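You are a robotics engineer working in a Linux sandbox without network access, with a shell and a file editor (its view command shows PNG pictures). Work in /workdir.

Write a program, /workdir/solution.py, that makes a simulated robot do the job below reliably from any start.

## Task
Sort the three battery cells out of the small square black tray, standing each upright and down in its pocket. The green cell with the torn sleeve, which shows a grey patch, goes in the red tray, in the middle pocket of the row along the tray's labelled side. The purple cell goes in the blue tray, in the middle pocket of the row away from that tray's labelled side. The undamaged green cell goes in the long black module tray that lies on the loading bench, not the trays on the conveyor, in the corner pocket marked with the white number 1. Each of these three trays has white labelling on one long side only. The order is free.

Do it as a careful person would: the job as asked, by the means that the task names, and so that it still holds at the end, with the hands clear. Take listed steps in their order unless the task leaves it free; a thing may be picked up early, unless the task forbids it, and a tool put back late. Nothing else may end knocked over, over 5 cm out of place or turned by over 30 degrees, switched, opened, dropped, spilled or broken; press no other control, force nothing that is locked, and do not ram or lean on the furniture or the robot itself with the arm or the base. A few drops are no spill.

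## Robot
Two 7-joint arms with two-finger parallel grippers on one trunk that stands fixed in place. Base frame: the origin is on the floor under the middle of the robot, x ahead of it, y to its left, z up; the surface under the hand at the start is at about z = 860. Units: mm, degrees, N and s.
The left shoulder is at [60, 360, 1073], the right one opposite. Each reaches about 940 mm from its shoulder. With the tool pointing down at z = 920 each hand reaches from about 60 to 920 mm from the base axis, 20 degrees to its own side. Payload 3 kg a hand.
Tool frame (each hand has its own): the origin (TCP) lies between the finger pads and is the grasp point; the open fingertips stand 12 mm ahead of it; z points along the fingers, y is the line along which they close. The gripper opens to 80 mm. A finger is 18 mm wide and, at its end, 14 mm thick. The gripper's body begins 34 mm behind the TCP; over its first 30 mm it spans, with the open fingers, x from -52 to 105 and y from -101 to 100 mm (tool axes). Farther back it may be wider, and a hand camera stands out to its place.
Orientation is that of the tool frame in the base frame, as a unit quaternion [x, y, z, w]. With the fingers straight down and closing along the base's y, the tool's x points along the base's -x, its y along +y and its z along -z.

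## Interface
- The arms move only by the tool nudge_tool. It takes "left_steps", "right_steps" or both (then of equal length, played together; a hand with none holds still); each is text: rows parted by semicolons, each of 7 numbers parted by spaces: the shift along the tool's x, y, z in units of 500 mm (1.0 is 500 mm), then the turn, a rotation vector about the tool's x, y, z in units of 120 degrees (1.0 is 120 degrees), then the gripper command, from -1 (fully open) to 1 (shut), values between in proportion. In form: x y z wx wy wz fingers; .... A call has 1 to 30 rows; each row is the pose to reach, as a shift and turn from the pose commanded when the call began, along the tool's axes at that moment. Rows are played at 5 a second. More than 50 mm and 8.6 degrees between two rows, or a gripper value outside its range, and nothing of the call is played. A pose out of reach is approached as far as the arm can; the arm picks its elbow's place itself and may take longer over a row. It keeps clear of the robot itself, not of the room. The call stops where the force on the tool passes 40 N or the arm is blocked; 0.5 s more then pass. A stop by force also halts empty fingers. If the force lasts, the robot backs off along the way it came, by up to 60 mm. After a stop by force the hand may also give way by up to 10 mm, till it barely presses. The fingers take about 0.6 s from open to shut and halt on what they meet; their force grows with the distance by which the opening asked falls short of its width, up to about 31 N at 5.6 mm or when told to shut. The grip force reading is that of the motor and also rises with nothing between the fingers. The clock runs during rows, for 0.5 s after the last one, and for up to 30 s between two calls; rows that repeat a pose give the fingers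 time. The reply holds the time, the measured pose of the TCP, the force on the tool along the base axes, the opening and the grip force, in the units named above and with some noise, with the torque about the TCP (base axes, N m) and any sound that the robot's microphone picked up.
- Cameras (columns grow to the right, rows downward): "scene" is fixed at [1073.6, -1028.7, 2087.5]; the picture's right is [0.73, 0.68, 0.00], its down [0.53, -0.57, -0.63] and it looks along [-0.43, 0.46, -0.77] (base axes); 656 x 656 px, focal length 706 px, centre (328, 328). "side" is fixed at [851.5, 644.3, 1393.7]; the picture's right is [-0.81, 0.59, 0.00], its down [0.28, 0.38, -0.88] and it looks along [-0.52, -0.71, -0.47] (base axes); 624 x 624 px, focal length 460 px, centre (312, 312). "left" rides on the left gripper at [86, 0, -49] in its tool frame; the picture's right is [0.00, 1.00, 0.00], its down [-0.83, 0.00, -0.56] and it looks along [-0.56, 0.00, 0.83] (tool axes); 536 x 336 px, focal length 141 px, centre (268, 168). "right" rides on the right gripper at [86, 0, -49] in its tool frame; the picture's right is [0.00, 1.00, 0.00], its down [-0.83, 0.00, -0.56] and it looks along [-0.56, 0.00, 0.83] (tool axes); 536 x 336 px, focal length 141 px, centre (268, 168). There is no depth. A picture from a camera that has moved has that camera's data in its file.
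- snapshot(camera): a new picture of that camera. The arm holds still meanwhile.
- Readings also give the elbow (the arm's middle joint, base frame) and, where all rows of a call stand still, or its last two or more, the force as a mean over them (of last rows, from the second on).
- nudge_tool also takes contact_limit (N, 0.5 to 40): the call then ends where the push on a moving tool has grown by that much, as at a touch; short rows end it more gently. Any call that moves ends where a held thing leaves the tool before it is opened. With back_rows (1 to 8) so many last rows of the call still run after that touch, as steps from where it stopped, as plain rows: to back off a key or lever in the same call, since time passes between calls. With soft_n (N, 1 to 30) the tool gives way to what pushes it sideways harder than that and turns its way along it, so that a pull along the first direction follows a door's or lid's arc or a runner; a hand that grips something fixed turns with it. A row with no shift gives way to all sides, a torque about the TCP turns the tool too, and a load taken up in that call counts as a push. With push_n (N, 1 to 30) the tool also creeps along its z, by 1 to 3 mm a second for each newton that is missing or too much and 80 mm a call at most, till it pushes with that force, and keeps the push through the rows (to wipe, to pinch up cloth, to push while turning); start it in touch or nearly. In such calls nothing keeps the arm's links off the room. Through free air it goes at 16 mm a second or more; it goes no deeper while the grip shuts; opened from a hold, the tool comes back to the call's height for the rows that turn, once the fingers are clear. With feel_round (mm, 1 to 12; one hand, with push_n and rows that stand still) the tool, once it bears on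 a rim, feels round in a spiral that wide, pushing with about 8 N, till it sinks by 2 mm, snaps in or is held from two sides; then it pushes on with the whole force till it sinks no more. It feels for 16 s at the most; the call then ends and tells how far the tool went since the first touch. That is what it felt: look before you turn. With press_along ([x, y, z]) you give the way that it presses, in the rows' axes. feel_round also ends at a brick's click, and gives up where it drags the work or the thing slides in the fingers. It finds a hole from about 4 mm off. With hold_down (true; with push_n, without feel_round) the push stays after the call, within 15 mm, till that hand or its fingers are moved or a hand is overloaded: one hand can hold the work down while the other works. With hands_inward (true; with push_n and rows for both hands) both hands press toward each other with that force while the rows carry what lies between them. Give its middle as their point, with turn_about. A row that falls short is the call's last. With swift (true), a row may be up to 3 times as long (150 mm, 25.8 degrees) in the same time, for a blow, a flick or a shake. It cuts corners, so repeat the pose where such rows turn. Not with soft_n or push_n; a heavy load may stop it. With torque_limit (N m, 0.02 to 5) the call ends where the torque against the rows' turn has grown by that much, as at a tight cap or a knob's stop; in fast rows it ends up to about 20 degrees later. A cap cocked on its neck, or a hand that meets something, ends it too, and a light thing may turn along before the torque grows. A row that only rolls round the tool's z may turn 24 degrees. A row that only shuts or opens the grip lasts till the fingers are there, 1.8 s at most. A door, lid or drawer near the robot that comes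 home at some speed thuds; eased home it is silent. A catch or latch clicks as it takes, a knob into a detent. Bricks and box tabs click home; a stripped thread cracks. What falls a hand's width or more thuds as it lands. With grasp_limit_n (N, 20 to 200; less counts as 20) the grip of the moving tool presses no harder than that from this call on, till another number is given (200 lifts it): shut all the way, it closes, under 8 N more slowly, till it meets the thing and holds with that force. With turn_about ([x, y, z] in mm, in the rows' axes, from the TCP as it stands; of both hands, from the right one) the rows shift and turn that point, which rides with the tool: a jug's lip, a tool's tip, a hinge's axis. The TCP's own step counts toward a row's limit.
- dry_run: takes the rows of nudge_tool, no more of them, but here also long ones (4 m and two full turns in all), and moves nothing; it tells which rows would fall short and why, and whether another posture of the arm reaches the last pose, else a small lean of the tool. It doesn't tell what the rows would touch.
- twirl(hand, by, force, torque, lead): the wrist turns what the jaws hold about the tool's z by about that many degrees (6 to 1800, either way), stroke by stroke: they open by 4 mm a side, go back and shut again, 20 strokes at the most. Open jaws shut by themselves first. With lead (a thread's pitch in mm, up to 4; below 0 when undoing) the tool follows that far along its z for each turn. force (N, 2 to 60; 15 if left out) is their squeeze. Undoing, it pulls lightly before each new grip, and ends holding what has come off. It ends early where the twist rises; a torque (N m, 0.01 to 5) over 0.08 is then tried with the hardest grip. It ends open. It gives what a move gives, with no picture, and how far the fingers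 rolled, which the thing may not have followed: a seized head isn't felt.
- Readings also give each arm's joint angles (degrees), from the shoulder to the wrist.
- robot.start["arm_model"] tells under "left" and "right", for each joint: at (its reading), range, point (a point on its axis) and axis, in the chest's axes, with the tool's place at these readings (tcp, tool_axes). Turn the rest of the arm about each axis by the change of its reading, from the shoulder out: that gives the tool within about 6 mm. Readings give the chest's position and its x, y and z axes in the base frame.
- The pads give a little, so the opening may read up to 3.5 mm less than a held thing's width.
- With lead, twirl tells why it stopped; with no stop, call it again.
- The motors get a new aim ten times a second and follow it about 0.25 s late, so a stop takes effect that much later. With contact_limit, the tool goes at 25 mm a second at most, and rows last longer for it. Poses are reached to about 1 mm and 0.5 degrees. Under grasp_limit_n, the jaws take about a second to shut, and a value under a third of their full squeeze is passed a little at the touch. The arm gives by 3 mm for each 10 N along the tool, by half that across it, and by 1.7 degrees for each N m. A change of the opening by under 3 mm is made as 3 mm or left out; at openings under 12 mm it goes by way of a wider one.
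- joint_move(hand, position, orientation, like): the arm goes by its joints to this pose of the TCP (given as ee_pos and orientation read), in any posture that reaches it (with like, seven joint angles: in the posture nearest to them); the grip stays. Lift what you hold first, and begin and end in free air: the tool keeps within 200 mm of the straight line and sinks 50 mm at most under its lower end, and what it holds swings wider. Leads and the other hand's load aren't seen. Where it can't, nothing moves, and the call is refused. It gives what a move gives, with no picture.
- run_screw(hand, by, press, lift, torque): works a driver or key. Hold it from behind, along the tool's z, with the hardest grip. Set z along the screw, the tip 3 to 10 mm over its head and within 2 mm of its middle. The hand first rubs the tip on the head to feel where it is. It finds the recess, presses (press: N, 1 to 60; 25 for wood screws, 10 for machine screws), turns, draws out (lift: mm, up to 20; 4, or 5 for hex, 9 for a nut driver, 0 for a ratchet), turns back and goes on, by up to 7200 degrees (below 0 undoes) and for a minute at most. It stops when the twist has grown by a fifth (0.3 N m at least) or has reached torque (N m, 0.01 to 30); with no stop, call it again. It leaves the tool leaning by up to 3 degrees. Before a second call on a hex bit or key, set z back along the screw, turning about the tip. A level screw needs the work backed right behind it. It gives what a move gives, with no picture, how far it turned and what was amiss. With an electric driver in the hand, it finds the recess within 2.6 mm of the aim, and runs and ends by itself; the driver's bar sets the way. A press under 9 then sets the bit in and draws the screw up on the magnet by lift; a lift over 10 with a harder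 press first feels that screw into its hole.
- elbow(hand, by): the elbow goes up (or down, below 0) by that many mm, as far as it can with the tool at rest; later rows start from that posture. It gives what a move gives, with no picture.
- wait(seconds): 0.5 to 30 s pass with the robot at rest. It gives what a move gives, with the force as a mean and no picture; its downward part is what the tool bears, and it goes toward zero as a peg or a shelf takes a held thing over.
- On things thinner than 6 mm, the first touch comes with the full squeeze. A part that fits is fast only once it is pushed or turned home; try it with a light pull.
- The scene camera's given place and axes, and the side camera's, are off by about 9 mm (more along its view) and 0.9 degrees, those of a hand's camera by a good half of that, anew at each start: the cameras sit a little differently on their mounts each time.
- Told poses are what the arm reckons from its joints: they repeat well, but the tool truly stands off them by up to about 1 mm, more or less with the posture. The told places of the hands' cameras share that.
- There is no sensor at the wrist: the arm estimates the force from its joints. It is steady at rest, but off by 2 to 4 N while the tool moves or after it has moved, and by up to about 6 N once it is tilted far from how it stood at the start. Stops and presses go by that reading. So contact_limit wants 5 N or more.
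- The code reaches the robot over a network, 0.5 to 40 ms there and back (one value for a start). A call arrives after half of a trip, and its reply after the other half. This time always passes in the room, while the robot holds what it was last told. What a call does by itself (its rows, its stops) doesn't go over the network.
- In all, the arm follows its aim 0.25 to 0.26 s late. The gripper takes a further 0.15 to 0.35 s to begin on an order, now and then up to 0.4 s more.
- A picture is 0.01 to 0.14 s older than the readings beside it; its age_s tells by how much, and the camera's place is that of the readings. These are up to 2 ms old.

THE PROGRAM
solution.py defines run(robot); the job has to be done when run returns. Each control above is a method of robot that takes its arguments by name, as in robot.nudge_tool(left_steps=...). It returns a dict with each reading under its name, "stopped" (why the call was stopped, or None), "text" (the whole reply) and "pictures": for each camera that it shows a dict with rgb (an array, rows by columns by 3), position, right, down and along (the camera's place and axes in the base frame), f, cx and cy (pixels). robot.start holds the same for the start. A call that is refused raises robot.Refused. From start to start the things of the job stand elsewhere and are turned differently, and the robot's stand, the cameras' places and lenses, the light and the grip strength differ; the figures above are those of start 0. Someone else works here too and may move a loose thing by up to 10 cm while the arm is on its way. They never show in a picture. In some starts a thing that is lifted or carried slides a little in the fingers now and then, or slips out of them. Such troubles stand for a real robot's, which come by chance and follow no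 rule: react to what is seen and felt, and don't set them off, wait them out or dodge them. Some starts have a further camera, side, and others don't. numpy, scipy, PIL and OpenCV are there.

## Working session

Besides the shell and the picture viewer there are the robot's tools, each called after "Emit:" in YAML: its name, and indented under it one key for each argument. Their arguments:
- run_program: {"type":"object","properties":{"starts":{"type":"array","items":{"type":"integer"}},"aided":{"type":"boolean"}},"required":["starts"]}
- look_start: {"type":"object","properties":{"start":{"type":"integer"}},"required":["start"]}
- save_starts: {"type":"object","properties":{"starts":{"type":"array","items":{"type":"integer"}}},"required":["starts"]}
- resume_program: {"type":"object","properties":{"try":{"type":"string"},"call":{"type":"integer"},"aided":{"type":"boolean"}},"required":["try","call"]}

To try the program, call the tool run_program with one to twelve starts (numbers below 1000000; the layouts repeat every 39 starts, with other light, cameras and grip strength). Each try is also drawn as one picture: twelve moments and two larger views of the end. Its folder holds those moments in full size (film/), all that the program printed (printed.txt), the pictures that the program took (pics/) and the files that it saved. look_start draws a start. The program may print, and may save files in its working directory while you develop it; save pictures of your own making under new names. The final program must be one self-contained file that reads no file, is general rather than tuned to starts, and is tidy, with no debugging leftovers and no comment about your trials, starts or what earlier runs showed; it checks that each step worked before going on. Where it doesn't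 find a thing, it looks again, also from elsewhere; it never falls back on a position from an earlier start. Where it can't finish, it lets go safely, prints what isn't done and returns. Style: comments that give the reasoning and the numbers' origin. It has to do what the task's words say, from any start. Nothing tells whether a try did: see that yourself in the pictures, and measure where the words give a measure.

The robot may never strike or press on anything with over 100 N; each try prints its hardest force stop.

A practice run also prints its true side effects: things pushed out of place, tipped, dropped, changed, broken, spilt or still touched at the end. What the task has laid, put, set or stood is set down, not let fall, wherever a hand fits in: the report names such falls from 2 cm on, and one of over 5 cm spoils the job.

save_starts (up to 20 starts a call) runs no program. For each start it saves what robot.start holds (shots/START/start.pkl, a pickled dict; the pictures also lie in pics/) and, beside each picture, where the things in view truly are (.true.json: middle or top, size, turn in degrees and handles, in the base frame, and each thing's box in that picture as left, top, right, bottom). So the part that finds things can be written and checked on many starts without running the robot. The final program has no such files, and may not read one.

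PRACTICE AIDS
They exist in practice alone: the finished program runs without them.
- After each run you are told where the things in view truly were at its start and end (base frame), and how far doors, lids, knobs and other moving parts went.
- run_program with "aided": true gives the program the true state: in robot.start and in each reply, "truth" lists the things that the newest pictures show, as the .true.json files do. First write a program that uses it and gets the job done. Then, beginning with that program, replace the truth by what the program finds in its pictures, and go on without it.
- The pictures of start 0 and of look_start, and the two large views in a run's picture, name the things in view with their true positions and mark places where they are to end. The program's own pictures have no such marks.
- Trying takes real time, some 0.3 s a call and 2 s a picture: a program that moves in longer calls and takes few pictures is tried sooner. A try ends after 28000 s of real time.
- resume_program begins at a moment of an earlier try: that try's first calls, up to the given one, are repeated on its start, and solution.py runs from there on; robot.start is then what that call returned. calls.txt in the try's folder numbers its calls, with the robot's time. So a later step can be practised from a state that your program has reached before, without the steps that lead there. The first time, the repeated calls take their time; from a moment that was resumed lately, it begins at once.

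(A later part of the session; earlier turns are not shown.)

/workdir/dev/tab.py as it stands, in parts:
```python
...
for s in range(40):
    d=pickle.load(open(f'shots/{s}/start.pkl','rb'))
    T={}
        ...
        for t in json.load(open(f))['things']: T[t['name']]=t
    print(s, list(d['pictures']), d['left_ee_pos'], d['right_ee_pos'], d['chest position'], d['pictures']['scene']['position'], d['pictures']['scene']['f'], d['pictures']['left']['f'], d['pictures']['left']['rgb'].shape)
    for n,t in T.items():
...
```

```bash
cd /workdir; cat > dev/mont.py <<'E'
import pickle, sys, numpy as np, cv2
from PIL import Image
cam=sys.argv[1]; a=int(sys.argv[2]); b=int(sys.argv[3]); W=int(sys.argv[4]); nc=int(sys.argv[5])
ims=[]
for s in range(a,b):
    d=pickle.load(open(f'shots/{s}/start.pkl','rb'))
    im=d['pictures'][cam]['rgb']
    h,w=im.shape[:2]
    k=W/max(w,h)
    im=cv2.resize(im,(int(w*k),int(h*k)),interpolation=cv2.INTER_AREA)
    c=np.zeros((W if cam in('scene','side') else im.shape[0],W,3),np.uint8); c[:im.shape[0],:im.shape[1]]=im
    cv2.putText(c,f'{s} {w}x{h}',(5,18),0,0.6,(255,255,0),2)
    ims.append(c)
while len(ims)%nc: ims.append(ims[0]*0)
Image.fromarray(np.vstack([np.hstack(ims[i:i+nc]) for i in range(0,len(ims),nc)])).save('pics/m.png')
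E
python3 dev/mont.py scene 1 13 480 4
```

```text
(no output)
```

View /workdir/pics/m.png

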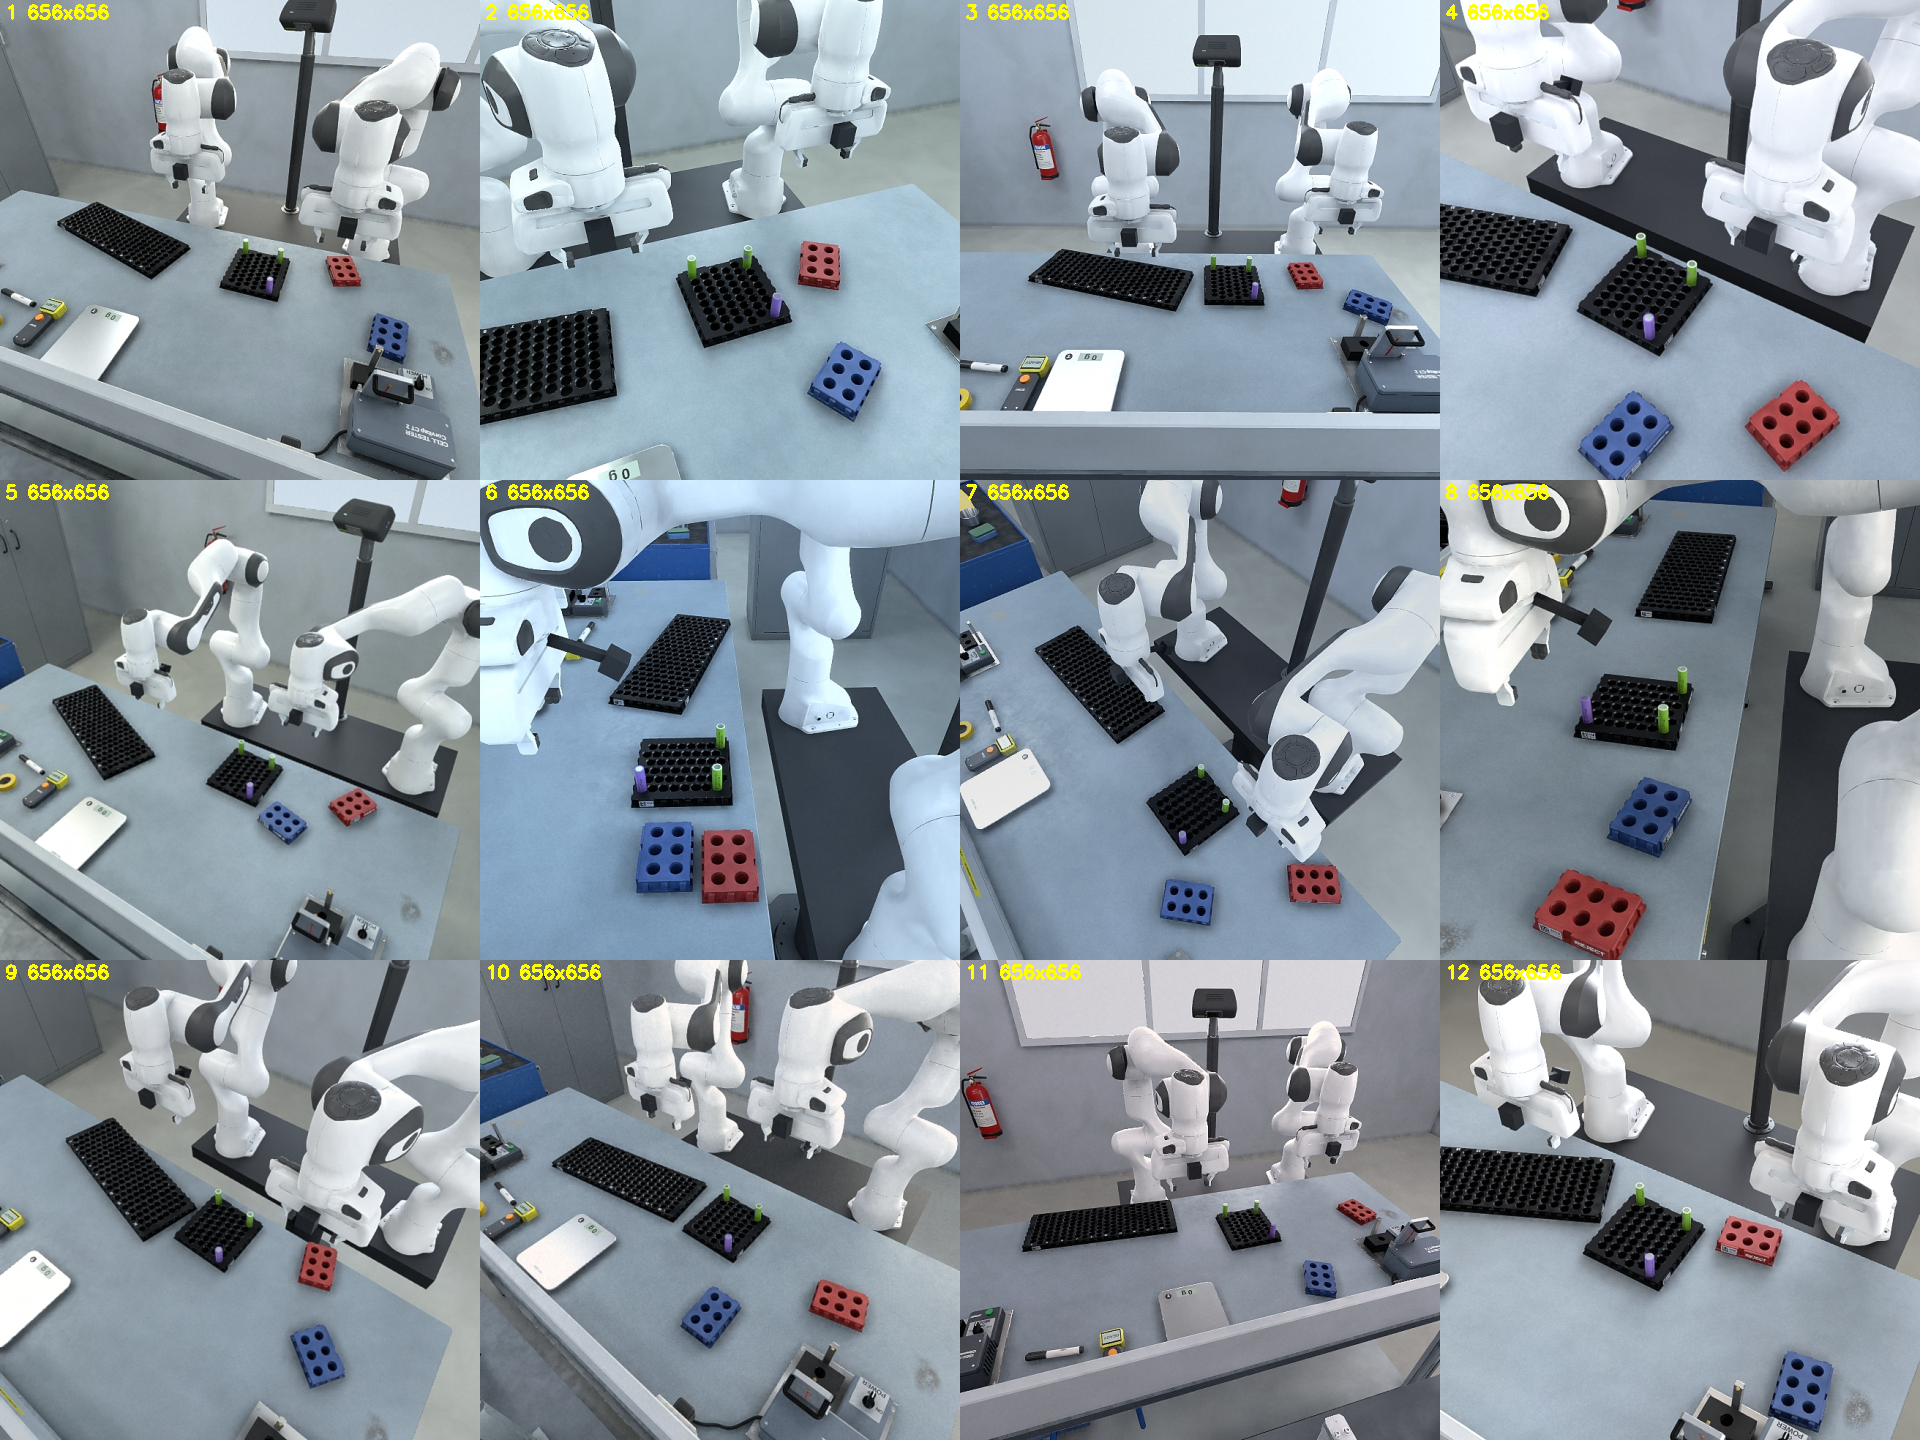

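```bash
cd /workdir; cat > dev/explore1.py <<'E'
import numpy as np, pickle, time
from scipy.spatial.transform import Rotation as Rot

def down(yaw, pitch=0):
    return (Rot.from_euler('z', yaw, degrees=True)*Rot.from_quat([0,1,0,0])*Rot.from_euler('y',pitch,degrees=True)).as_matrix()

class Arm:
    def __init__(s, robot, side):
        s.robot=robot; s.side=side; s.r=robot.start; s.grip=-1
    @property
    def p(s): return np.array(s.r[s.side+'_ee_pos'],float)
    @property
    def R(s): return Rot.from_quat(s.r[s.side+'_orientation']).as_matrix()
    def move(s,p,R,step=40,**kw):
        while True:
            d=s.R.T@(np.array(p,float)-s.p); w=Rot.from_matrix(s.R.T@R).as_rotvec(degrees=True)
            n=max(1,int(np.ceil(max(np.linalg.norm(d)/step,np.linalg.norm(w)/8))))
            m=min(n,30)
            rows=';'.join(' '.join(f'{v:.6f}' for v in [*(d*k/n/500),*(w*k/n/120),s.grip]) for k in range(1,m+1))
            t=time.time()
            s.r=s.robot.nudge_tool(**{s.side+'_steps':rows},**kw)
            print('move',s.side,np.round(p,1),'err',np.round(s.p-p,1),np.round(Rot.from_matrix(s.R.T@R).as_rotvec(degrees=True),2),s.r['stopped'],s.r['clock'],list(s.r.get('pictures',{})),s.r[s.side+'_force'],s.r[s.side+'_joint angles'],round(time.time()-t,2))
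            if m==n or s.r['stopped']: return
    def snap(s,tag,log):
        r=s.robot.snapshot(camera=s.side); s.r=r
        log.append((tag,s.side,dict(r)))

def run(robot):
    T={t['name']:t for t in robot.start['truth']}
    print(T.keys())
    L=Arm(robot,'left'); Rr=Arm(robot,'right'); log=[]
    c=np.array(T['reject tray']['centre'])
    for yaw,z in [(0,1050),(0,960),(-60,960),(-120,960),(-180,960),(-90,930),(0,930),(60,960),(100,960)]:
        L.move([c[0],c[1],z],down(yaw)); L.snap('red',log)
    print(L.r['text'])
    c=np.array(T['sample tray']['centre'])
    for yaw,z in [(42,960),(-48,960),(-138,960),(-138,920),(-48,1000)]:
        L.move([c[0],c[1],z],down(yaw)); L.snap('blue',log)
    c=np.array(T['torn battery cell']['centre'])
    Rr.move([450,-550,1150],down(0)); Rr.snap('module',log)
    for yaw,z in [(0,1000),(60,965),(0,965),(-60,965),(-120,965),(-180,965),(-240,965),(-120,1050),(0,1100)]:
        L.move([c[0],c[1],z],down(yaw)); L.snap('torn',log)
    c=np.array(T['module tray front left corner pocket']['top'])
    for yaw,z in [(0,1100),(0,1000),(0,950),(-60,950),(-120,950),(-60,1050),(60,1050)]:
        Rr.move([c[0]-30,c[1]+60,z],down(yaw)); Rr.snap('module',log)
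    pickle.dump(log,open('log.pkl','wb'))
E
cp dev/explore1.py solution.py
```

```text
(no output)
```

Emit:
run_program:
  starts: [1]
  aided: true

```text
start 1: the program crashed; ended at 2 s after 2 calls; force stops 0; side effects: none; picture: runs/003_start1/film.png
truly, at the start (base frame, mm): torn battery cell middle [384.0, 59.0, 898.0], turned -179.0 degrees; reject tray middle front pocket top [360.0, 248.0, 864.0], turned -71.0 degrees; purple battery cell middle [528.0, 58.0, 898.0], turned 178.0 degrees; sample tray middle back pocket top [578.0, 382.0, 864.0], turned 82.0 degrees; green battery cell middle [373.0, -65.0, 898.0], turned 180.0 degrees; module tray front left corner pocket top [412.0, -791.0, 866.0], turned -16.0 degrees; tester contact lid middle [817.0, 355.0, 1004.0], turned to 100.0 degrees (shut 0.0, open 100.0); sample tray middle [580.0, 400.0, 873.0], turned 82.0 degrees; spare tray middle [450.0, -3.0, 870.0], turned 180.0 degrees; tester power switch middle [724.0, 451.0, 912.0], turned to 0.0 degrees (shut 0.0, open 90.0); reject tray middle [354.0, 265.0, 873.0], turned -71.0 degrees; cell tester plug middle [967.0, 200.0, 955.0], turned -90.0 degrees; cell tester cord middle [919.0, 241.0, 875.0]; kitchen scale tare button middle [759.0, -395.0, 879.0], slid to -0.0 (shut 0.0, open 2.0)
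truly, at the end (base frame, mm): torn battery cell middle [384.0, 59.0, 898.0], turned -179.0 degrees; reject tray middle front pocket top [360.0, 248.0, 864.0], turned -71.0 degrees; purple battery cell middle [528.0, 58.0, 898.0], turned 178.0 degrees; sample tray middle back pocket top [578.0, 382.0, 864.0], turned 82.0 degrees; green battery cell middle [373.0, -65.0, 898.0], turned 180.0 degrees; module tray front left corner pocket top [412.0, -791.0, 866.0], turned -16.0 degrees; reject tray middle [354.0, 265.0, 873.0], turned -71.0 degrees; sample tray middle [580.0, 400.0, 873.0], turned 82.0 degrees; spare tray middle [450.0, -3.0, 870.0], turned 180.0 degrees; tester power switch middle [724.0, 451.0, 912.0], turned to 0.0 degrees (shut 0.0, open 90.0); kitchen scale tare button middle [759.0, -395.0, 879.0], slid to -0.0 (shut 0.0, open 2.0)
truly, parts that move: tester contact lid turns from 0 (shut) to 100 (open) degrees: 100 at the start, 100 to 100 on the way, 100 at the end; tester power switch turns from 0 (shut) to 90 (open) degrees: 0 at the start, 0 to 0 on the way, 0 at the end; kitchen scale tare button slides from 0 (shut) to 2 (open) mm: -0 at the start, -0 to -0 on the way, -0 at the end
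dict_keys(['torn battery cell', 'reject tray middle front pocket', 'purple battery cell', 'sample tray middle back pocket', 'green battery cell', 'module tray front left corner pocket', 'tester contact lid', 'sample tray', 'spare tray', 'tester power switch', 'reject tray', 'cell tester plug', 'cell tester cord', 'kitchen scale tare button'])
move left [ 354.  265. 1050.] err [0.  0.1 0.2] [ 0.    0.23 -0.11] None 2.0 [] [0.4, 0.3, 0.6] [10.8, -44.2, 6.9, 160.9, 5.3, 63.0, 13.3] 2.04
Traceback (most recent call last):
  File "solution.py", line 34, in run
    L.move([c[0],c[1],z],down(yaw)); L.snap('red',log)
    ~~~~~~^^^^^^^^^^^^^^^^^^^^^^^^^
  File "solution.py", line 16, in move
    d=s.R.T@(np.array(p,float)-s.p); w=Rot.from_matrix(s.R.T@R).as_rotvec(degrees=True)
      ^^^
  File "solution.py", line 13, in R
    def R(s): return Rot.from_quat(s.r[s.side+'_orientation']).as_matrix()
                                   ~~~^^^^^^^^^^^^^^^^^^^^^^^
KeyError: 'left_orientation'
```

```bash
cd /workdir; python3 - <<'E'
s=open('dev/explore1.py').read()
s=s.replace("""r=s.robot.snapshot(camera=s.side); s.r=r
        log.append((tag,s.side,dict(r)))""","""t=time.time(); r=s.robot.snapshot(camera=s.side)
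        if not log: print({k:v for k,v in r.items() if k not in('pictures','truth')}, time.time()-t)
        log.append((tag,s.side,dict(s.r),dict(r)))""")
open('dev/explore1.py','w').write(s)
E
cp dev/explore1.py solution.py
```

```text
(no output)
```

Emit:
run_program:
  starts: [1]
  aided: true

```text
start 1: the program ran to its end; ended at 71 s after 62 calls; force stops 0; side effects: none; picture: runs/004_start1/film.png
truly, at the start (base frame, mm): torn battery cell middle [384.0, 59.0, 898.0], turned -179.0 degrees; reject tray middle front pocket top [360.0, 248.0, 864.0], turned -71.0 degrees; purple battery cell middle [528.0, 58.0, 898.0], turned 178.0 degrees; sample tray middle back pocket top [578.0, 382.0, 864.0], turned 82.0 degrees; green battery cell middle [373.0, -65.0, 898.0], turned 180.0 degrees; module tray front left corner pocket top [412.0, -791.0, 866.0], turned -16.0 degrees; tester contact lid middle [817.0, 355.0, 1004.0], turned to 100.0 degrees (shut 0.0, open 100.0); sample tray middle [580.0, 400.0, 873.0], turned 82.0 degrees; spare tray middle [450.0, -3.0, 870.0], turned 180.0 degrees; tester power switch middle [724.0, 451.0, 912.0], turned to 0.0 degrees (shut 0.0, open 90.0); reject tray middle [354.0, 265.0, 873.0], turned -71.0 degrees; cell tester plug middle [967.0, 200.0, 955.0], turned -90.0 degrees; cell tester cord middle [919.0, 241.0, 875.0]; kitchen scale tare button middle [759.0, -395.0, 879.0], slid to -0.0 (shut 0.0, open 2.0)
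truly, at the end (base frame, mm): torn battery cell middle [384.0, 59.0, 898.0], turned -179.0 degrees; reject tray middle front pocket top [360.0, 248.0, 864.0], turned -71.0 degrees; purple battery cell middle [528.0, 58.0, 898.0], turned 178.0 degrees; sample tray middle back pocket top [578.0, 382.0, 864.0], turned 82.0 degrees; green battery cell middle [373.0, -65.0, 898.0], turned 180.0 degrees; module tray front left corner pocket top [412.0, -791.0, 866.0], turned -16.0 degrees; spare tray middle [450.0, -3.0, 870.0], turned 180.0 degrees; module tray middle [414.0, -547.0, 870.0], turned -16.0 degrees; reject tray middle [354.0, 265.0, 873.0], turned -71.0 degrees; charger start button middle [705.0, -866.0, 904.0], slid to -0.0 (shut 0.0, open 4.0); charger mode switch middle [762.0, -879.0, 912.0], turned to 0.0 degrees (shut -60.0, open 60.0); marker pen middle [780.0, -653.0, 869.0], turned -96.0 degrees
truly, parts that move: tester contact lid turns from 0 (shut) to 100 (open) degrees: 100 at the start, 100 to 100 on the way, 100 at the end; tester power switch turns from 0 (shut) to 90 (open) degrees: 0 at the start, 0 to 0 on the way, 0 at the end; kitchen scale tare button slides from 0 (shut) to 2 (open) mm: -0 at the start, -0 to -0 on the way, -0 at the end; charger start button slides from 0 (shut) to 4 (open) mm: -0 at the start, -0 to -0 on the way, -0 at the end; charger mode switch turns from -60 (shut) to 60 (open) degrees: 0 at the start, 0 to 0 on the way, 0 at the end
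0.23 0.   0.  ] None 33.9 [] [1.5, 0.0, -0.5] [-4.5, -23.8, -18.7, 130.3, -7.6, 72.6, -19.4] 2.69
move left [ 384.   59. 1000.] err [-1.7  0.8  0.4] [ 0.34  0.   -0.11] None 36.5 [] [0.7, 0.6, 0.0] [-2.2, -17.9, 44.9, 143.7, 16.0, 50.5, 30.8] 1.94
move left [384.  59. 965.] err [-0.5  0.2  0.8] [-0.23 -0.53  0.26] None 38.6 [] [0.7, -0.2, 1.7] [-15.2, -16.9, 58.7, 145.6, 21.1, 45.1, 87.4] 1.66
move left [384.  59. 965.] err [ 0.6  0.2 -0.9] [ 0.23 -0.34 -0.57] None 40.8 [] [1.5, 0.9, 0.7] [-5.2, -12.7, 48.5, 145.5, 13.8, 44.2, 31.9] 2.53
move left [384.  59. 965.] err [-0.4 -0.8  0.4] [0.06 0.1  0.1 ] None 43.0 [] [1.2, -0.4, -1.9] [3.8, -11.4, 39.6, 145.9, 10.5, 43.3, -24.7] 1.64
move left [384.  59. 965.] err [0.4 0.7 0.7] [ 0.1   0.06 -0.25] None 45.1 [] [1.3, -0.6, 0.4] [11.6, -10.5, 31.5, 146.1, 8.1, 43.0, -83.4] 1.81
move left [384.  59. 965.] err [-0.1 -0.2 -0.1] [-0.34 -0.    0.11] None 47.3 [] [0.6, -0.7, -0.1] [18.4, -9.6, 24.9, 145.9, 5.5, 43.2, -141.0] 1.9
move left [384.  59. 965.] err [ 0.1 -0.2 -0.6] [ 0.18 -0.37  0.25] None 49.5 [] [1.7, 0.1, -0.5] [24.8, -9.3, 18.3, 146.2, 4.7, 42.5, -200.4] 1.79
move left [ 384.   59. 1050.] err [ 0.1 -0.3  0.3] [ 0.16 -0.04  0.1 ] None 53.1 [] [-0.4, 1.4, -1.2] [7.3, -20.3, 34.0, 139.8, 13.2, 57.8, -87.4] 3.04
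move left [ 384.   59. 1100.] err [-0.2  0.6 -0.1] [0.11 0.11 0.  ] None 56.7 [] [1.6, -0.7, -1.1] [-14.9, -32.5, 50.6, 133.9, 26.0, 70.0, 21.5] 3.85
move right [ 382. -731. 1100.] err [-0.3  0.8  2. ] [0.   0.23 0.11] None 58.3 [] [0.6, 0.3, -0.9] [-11.4, -13.8, -35.3, 126.4, -8.6, 64.9, -42.4] 1.82
move right [ 382. -731. 1000.] err [ 0.3 -0.1 -0.2] [-0.11  0.11  0.11] None 59.4 [] [0.1, 0.1, -0.3] [-11.1, -5.5, -37.7, 135.0, -4.4, 49.2, -45.8] 0.94
move right [ 382. -731.  950.] err [-0.4 -0.8 -0.6] [-0.34 -0.46  0.11] None 60.4 [] [-1.1, 1.1, 0.2] [-11.0, 0.9, -38.0, 137.5, 0.1, 41.8, -49.2] 1.03
move right [ 382. -731.  950.] err [-0.1  0.4  0. ] [ 0.1  -0.06 -0.41] None 62.6 [] [0.3, 1.3, -0.3] [-11.0, 0.7, -38.0, 137.6, 0.8, 41.8, 10.8] 2.16
move right [ 382. -731.  950.] err [-0.1  0.2 -0.2] [ 0.1   0.06 -0.16] None 64.8 [] [1.7, -0.4, -0.8] [-11.1, 0.7, -37.9, 137.7, 0.6, 41.7, 70.7] 1.67
move right [ 382. -731. 1050.] err [ 0.3 -0.4  0.2] [0.   0.   0.51] None 66.9 [] [2.6, -0.3, -1.2] [-6.0, -11.0, -41.7, 131.1, -8.6, 57.4, 17.0] 1.98
move right [ 382. -731. 1050.] err [ 0.6 -0.1  0.3] [ 0.14  0.21 -0.1 ] None 70.5 [] [0.8, -0.1, -0.2] [9.3, -14.6, -55.9, 130.6, -13.9, 58.7, -98.3] 3.11
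```

```bash
cd /workdir; ls runs/004_start1 runs/004_start1/pics | head -40; head -50 runs/004_start1/printed.txt; cat > dev/view.py <<'E'
import sys, glob, numpy as np, cv2
from PIL import Image
# usage: view.py folder scale ncols idx...
fs=sorted(f for f in glob.glob(sys.argv[1]+'/pics/*.png'))
k=float(sys.argv[2]); nc=int(sys.argv[3])
sel=[]
for a in sys.argv[4:]:
    if '-' in a: x,y=a.split('-'); sel+=list(range(int(x),int(y)+1))
    else: sel.append(int(a))
ims=[]
for i in sel:
    for f in fs:
        n=f.split('/')[-1]
        if int(n.split('_')[0])==i:
            im=np.array(Image.open(f).convert('RGB'))
            if im.shape[:2]!=(336,536):
                c=np.zeros((int(336*k),int(536*k),3),np.uint8); h=c.shape[0]; c[:,:h]=cv2.resize(im,(h,h),interpolation=cv2.INTER_AREA); im=c
            else: im=cv2.resize(im,(int(536*k),int(336*k)),interpolation=cv2.INTER_CUBIC)
            cv2.putText(im,n[:-4],(5,im.shape[0]-8),0,0.6,(255,255,0),2); ims.append(im)
while len(ims)%nc: ims.append(ims[0]*0)
Image.fromarray(np.vstack([np.hstack(ims[i:i+nc]) for i in range(0,len(ims),nc)])).save('/workdir/pics/m.png')
E

```

```text
runs/004_start1:
calls.txt
film
film.png
log.pkl
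pics
printed.txt
solution.py

runs/004_start1/pics:
000_left.json
000_left.png
000_right.json
000_right.png
000_scene.json
000_scene.png
000_side.json
000_side.png
002_left.json
002_left.png
004_left.json
004_left.png
007_left.json
007_left.png
009_left.json
009_left.png
011_left.json
011_left.png
014_left.json
014_left.png
016_left.json
016_left.png
019_left.json
019_left.png
021_left.json
021_left.png
023_left.json
023_left.png
026_left.json
026_left.png
dict_keys(['torn battery cell', 'reject tray middle front pocket', 'purple battery cell', 'sample tray middle back pocket', 'green battery cell', 'module tray front left corner pocket', 'tester contact lid', 'sample tray', 'spare tray', 'tester power switch', 'reject tray', 'cell tester plug', 'cell tester cord', 'kitchen scale tare button'])
move left [ 354.  265. 1050.] err [-0.3  0.2 -0.5] [ 0.    0.23 -0.11] None 2.0 [] [0.7, 0.5, 0.6] [10.8, -44.2, 6.9, 161.0, 5.3, 62.9, 13.3] 1.58
{'stopped': None, 'text': 'taken', 'taken': ''} 0.8664844036102295
move left [354. 265. 960.] err [-0.2  0.5  0.3] [ 0.   -0.34  0.  ] None 3.1 [] [0.9, -0.5, -0.5] [11.0, -34.1, 8.1, 168.8, 6.4, 45.6, 13.2] 1.03
move left [354. 265. 960.] err [ 0.1 -0.5  0.4] [-0.1   0.06 -0.26] None 5.3 [] [1.0, 0.2, 0.4] [22.0, -34.1, -4.8, 169.1, -3.6, 45.0, -39.8] 1.8
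move left [354. 265. 960.] err [-0.5 -0.1 -0.1] [ 0.07 -0.35  0.26] None 7.5 [] [1.5, 1.3, -1.8] [32.4, -35.2, -17.1, 169.0, -14.2, 45.7, -91.5] 1.66
move left [354. 265. 960.] err [ 0.5  0.4 -0.5] [ 0.11  0.   -0.11] None 9.7 [] [1.4, -0.5, -0.7] [43.3, -37.6, -30.1, 168.2, -24.2, 48.0, -144.8] 1.85
move left [354. 265. 930.] err [ 0.  -0.1  0.4] [-0.24  0.08  0.16] None 12.8 [] [0.8, -0.1, -0.3] [27.6, -29.1, -12.1, 170.7, -9.1, 38.5, -65.6] 2.22
move left [354. 265. 930.] err [0.  0.  0.3] [0.   0.23 0.34] None 15.8 [] [1.5, -0.5, -0.8] [11.9, -29.0, 7.5, 171.0, 5.9, 37.8, 14.2] 2.29
move left [354. 265. 960.] err [-0.6  0.1 -0.7] [ 0.16 -0.04 -0.16] None 17.9 [] [0.5, -1.3, -1.3] [1.5, -35.4, 19.6, 168.8, 15.6, 46.2, 66.4] 1.65
move left [354. 265. 960.] err [0.7 0.1 0.7] [ 0.06  0.25 -0.02] None 19.7 [] [1.4, 0.9, -1.1] [-5.9, -37.1, 28.0, 168.1, 22.3, 48.0, 101.6] 1.36
clock: 19.7
left_ee_pos: [354.7, 265.1, 960.7]
left_orientation: [0.766, -0.643, -0.002, -0.001]
left_force: [1.4, 0.9, -1.1]
left_ft_torque: [-0.35, -0.12, -0.21]
left_grip_width: 80.1
left_grip_force: 0.1
left_joint angles: [-5.9, -37.1, 28.0, 168.1, 22.3, 48.0, 101.6]
left_elbow: [-67.9, 307.9, 1369.1]
right_ee_pos: [486.4, -196.2, 1171.8]
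right_orientation: [0.001, 1.0, 0.0, 0.0]
right_force: [1.2, -0.6, -0.6]
right_ft_torque: [0.1, 0.05, 0.05]
right_grip_width: 80.1
right_grip_force: 0.0
right_joint angles: [10.6, -19.0, 9.1, 123.8, 3.1, 75.0, 18.5]
right_elbow: [32.0, -352.2, 1398.1]
left joints allow a turn about the tool's z of: [360.0, -50.0]
chest position: [-0.0, 0.0, 1072.9]
chest axes: [[1.0, 0.0, 0.0], [0.0, 1.0, 0.0], [0.0, 0.0, 1.0]]
move left [580. 400. 960.] err [ 0.  -0.6  0. ] [-0.11 -0.04 -0.16] None 21.9 [] [0.4, -0.5, 0.5] [-17.5, 4.3, 13.2, 131.3, -1.2, 44.6, 38.3] 1.85
move left [580. 400. 960.] err [ 0.1 -0.1 -0.3] [-0.01  0.26 -0.31] None 24.9 [] [-0.1, -0.8, -0.9] [-20.0, 4.3, 15.6, 131.3, -1.3, 44.5, -51.8] 3.11
move left [580. 400. 960.] err [ 0.2 -0.2 -0.1] [0.02 0.25 0.31] None 27.8 [] [1.2, -0.3, -1.3] [-22.5, 4.5, 18.2, 131.0, -1.8, 44.9, -140.8] 2.97
move left [580. 400. 920.] err [ 0.  -0.5  0.5] [ 0.23 -0.28 -0.06] None 28.6 [] [0.5, -0.4, 0.5] [-22.1, 8.7, 17.6, 132.8, -4.2, 38.6, -139.4] 0.62
move left [ 580.  400. 1000.] err [ 0.2  0.2 -0.2] [ 0.16 -0.2   0.35] None 31.5 [] [1.3, 0.8, -1.9] [-17.7, 0.5, 13.3, 129.2, -0.4, 50.4, -51.8] 3.3
move right [ 450 -550 1150] err [ 0.2 -0.8 -0.7] [0.23 0.   0.  ] None 33.9 [] [1.5, 0.0, -0.5] [-4.5, -23.8, -18.7, 130.3, -7.6, 72.6, -19.4] 2.69
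move left [ 384.   59. 1000.] err [-1.7  0.8  0.4] [ 0.34  0.   -0.11] None 36.5 [] [0.7, 0.6, 0.0] [-2.2, -17.9, 44.9, 143.7, 16.0, 50.5, 30.8] 1.94
move left [384.  59. 965.] err [-0.5  0.2  0.8] [-0.23 -0.53  0.26] None 38.6 [] [0.7, -0.2, 1.7] [-15.2, -16.9, 58.7, 145.6, 21.1, 45.1, 87.4] 1.66
move left [384.  59. 965.] err [ 0.6  0.2 -0.9] [ 0.23 -0.34 -0.57] None 40.8 [] [1.5, 0.9, 0.7] [-5.2, -12.7, 48.5, 145.5, 13.8, 44.2, 31.9] 2.53
move left [384.  59. 965.] err [-0.4 -0.8  0.4] [0.06 0.1  0.1 ] None 43.0 [] [1.2, -0.4, -1.9] [3.8, -11.4, 39.6, 145.9, 10.5, 43.3, -24.7] 1.64
move left [384.  59. 965.] err [0.4 0.7 0.7] [ 0.1   0.06 -0.25] None 45.1 [] [1.3, -0.6, 0.4] [11.6, -10.5, 31.5, 146.1, 8.1, 43.0, -83.4] 1.81
move left [384.  59. 965.] err [-0.1 -0.2 -0.1] [-0.34 -0.    0.11] None 47.3 [] [0.6, -0.7, -0.1] [18.4, -9.6, 24.9, 145.9, 5.5, 43.2, -141.0] 1.9
move left [384.  59. 965.] err [ 0.1 -0.2 -0.6] [ 0.18 -0.37  0.25] None 49.5 [] [1.7, 0.1, -0.5] [24.8, -9.3, 18.3, 146.2, 4.7, 42.5, -200.4] 1.79
move left [ 384.   59. 1050.] err [ 0.1 -0.3  0.3] [ 0.16 -0.04  0.1 ] None 53.1 [] [-0.4, 1.4, -1.2] [7.3, -20.3, 34.0, 139.8, 13.2, 57.8, -87.4] 3.04
move left [ 384.   59. 1100.] err [-0.2  0.6 -0.1] [0.11 0.11 0.  ] None 56.7 [] [1.6, -0.7, -1.1] [-14.9, -32.5, 50.6, 133.9, 26.0, 70.0, 21.5] 3.85
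move right [ 382. -731. 1100.] err [-0.3  0.8  2. ] [0.   0.23 0.11] None 58.3 [] [0.6, 0.3, -0.9] [-11.4, -13.8, -35.3, 126.4, -8.6, 64.9, -42.4] 1.82
move right [ 382. -731. 1000.] err [ 0.3 -0.1 -0.2] [-0.11  0.11  0.11] None 59.4 [] [0.1, 0.1, -0.3] [-11.1, -5.5, -37.7, 135.0, -4.4, 49.2, -45.8] 0.94
move right [ 382. -731.  950.] err [-0.4 -0.8 -0.6] [-0.34 -0.46  0.11] None 60.4 [] [-1.1, 1.1, 0.2] [-11.0, 0.9, -38.0, 137.5, 0.1, 41.8, -49.2] 1.03
move right [ 382. -731.  950.] err [-0.1  0.4  0. ] [ 0.1  -0.06 -0.41] None 62.6 [] [0.3, 1.3, -0.3] [-11.0, 0.7, -38.0, 137.6, 0.8, 41.8, 10.8] 2.16
```

```bash
cd /workdir; python3 dev/view.py runs/004_start1 1.2 3 1-32
```

```text
(no output)
```

View /workdir/pics/m.png

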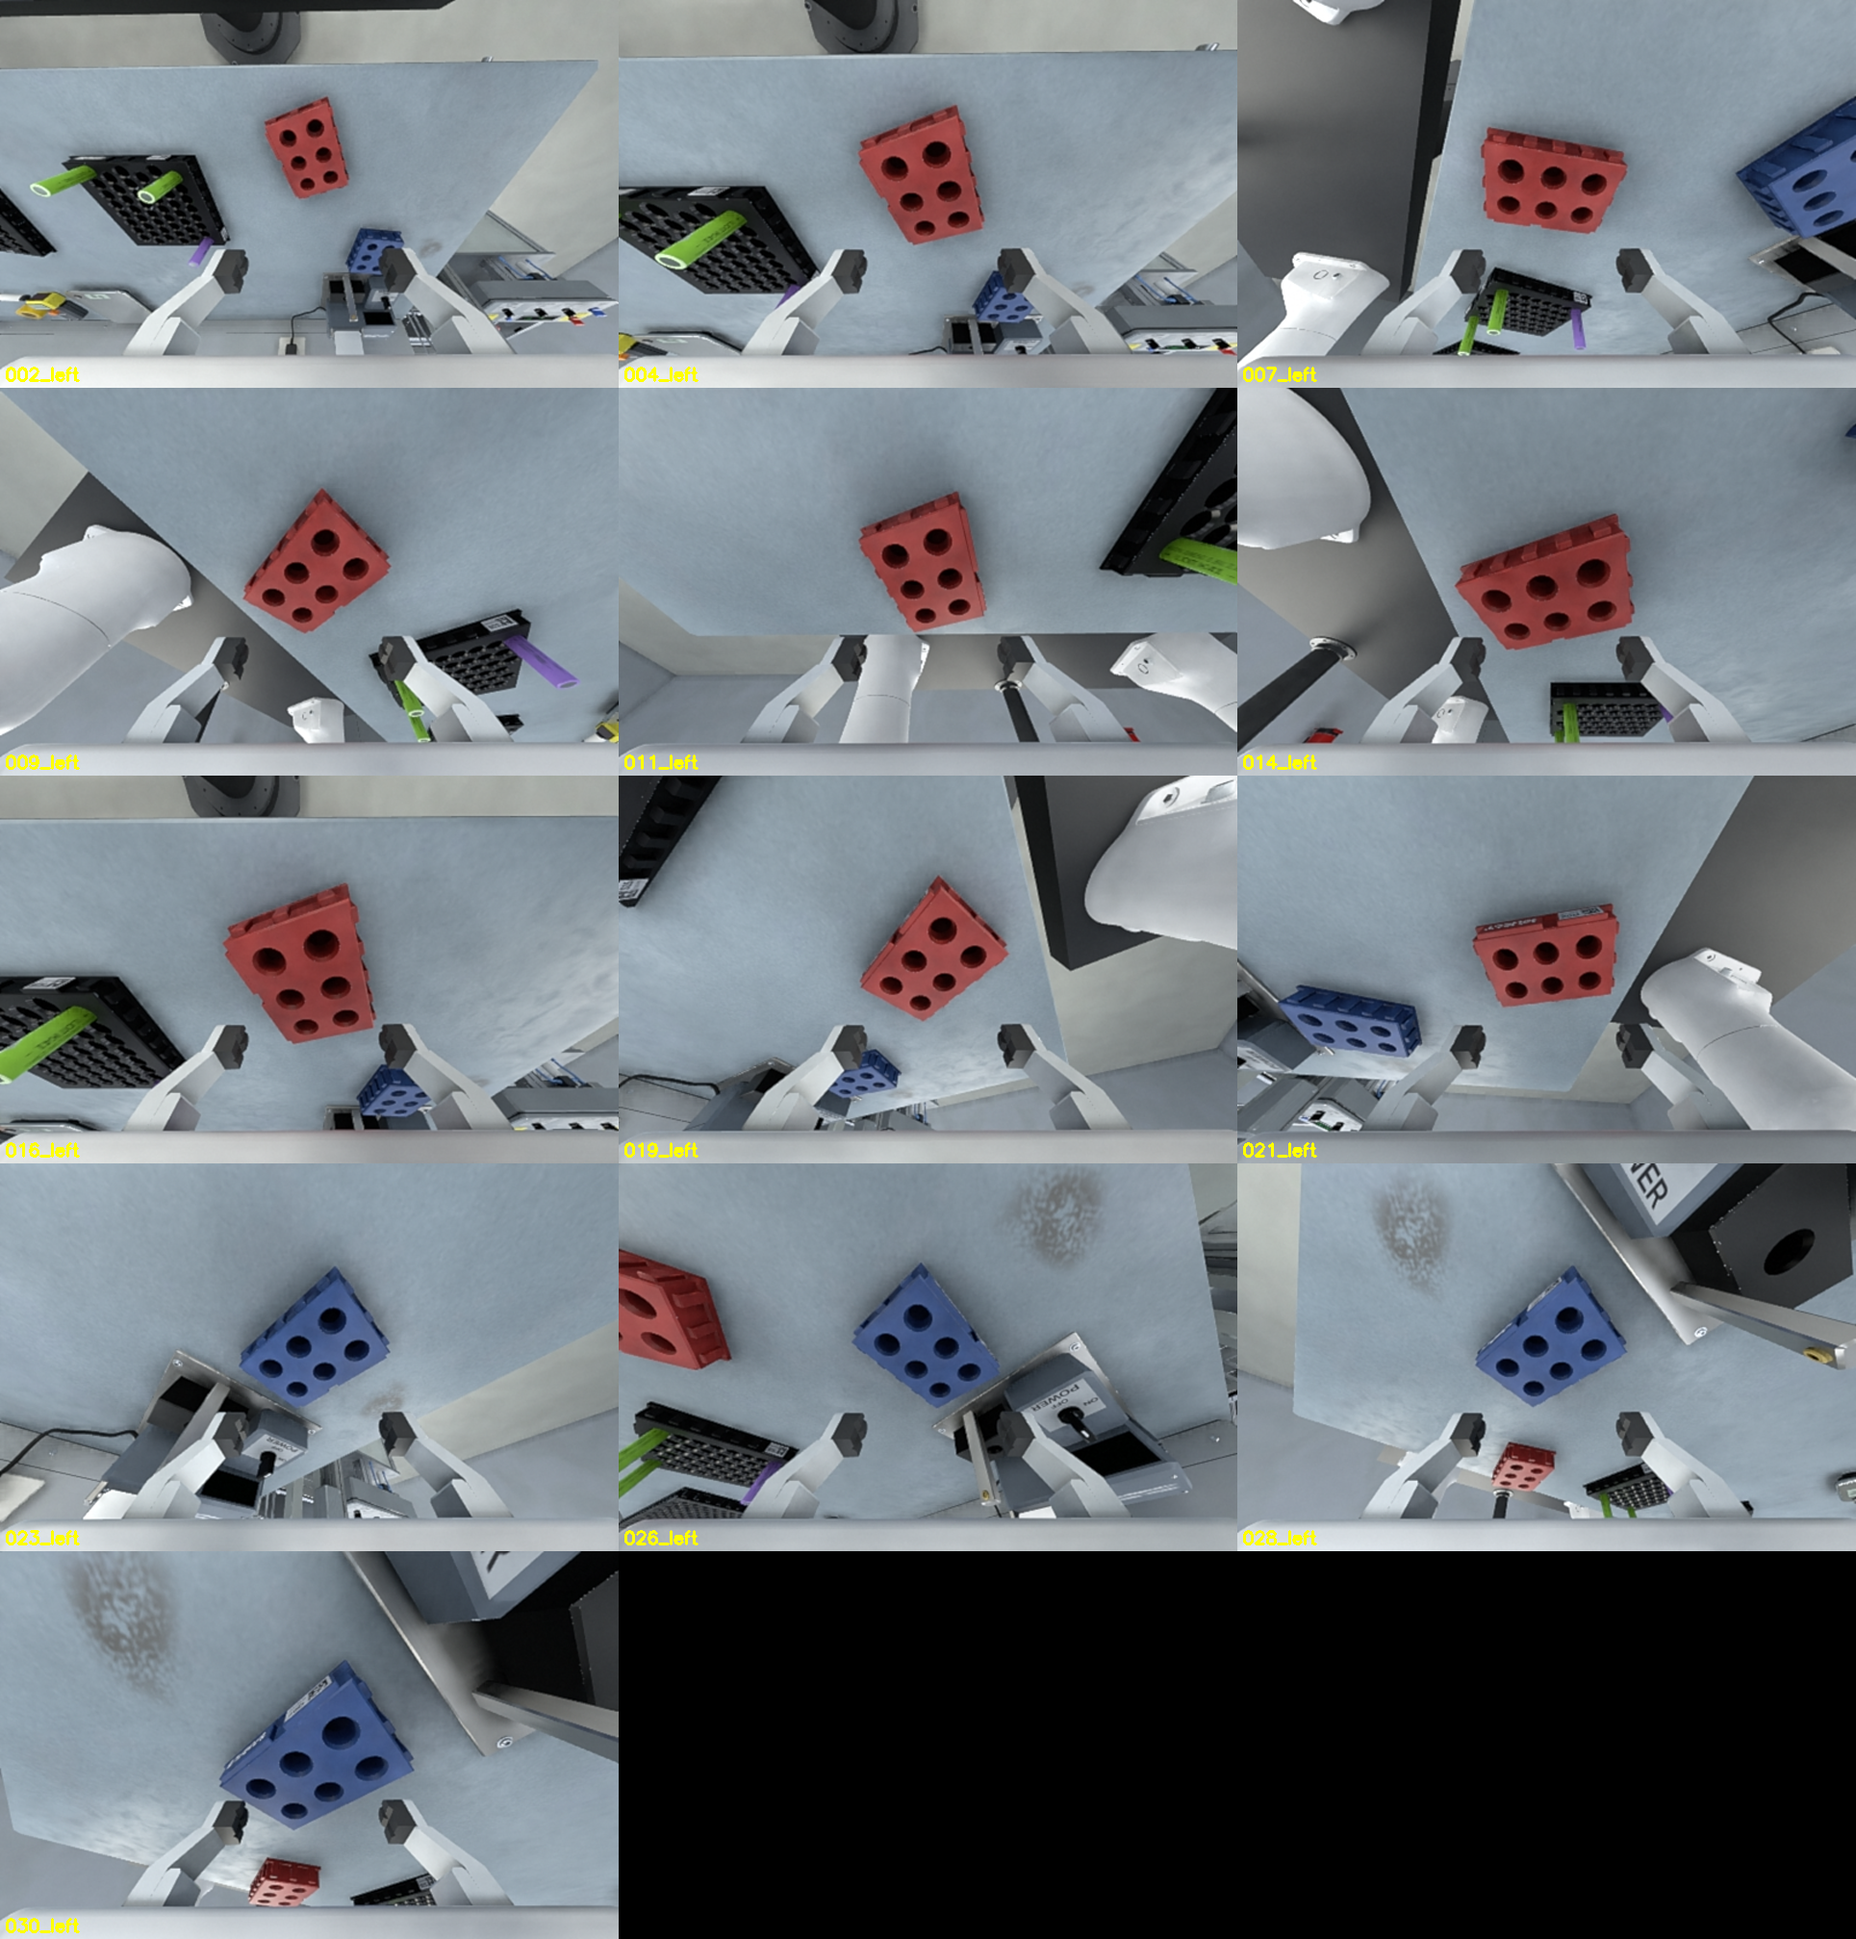

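```bash
cd /workdir; python3 dev/view.py runs/004_start1 1.2 3 33-62
```

```text
(no output)
```

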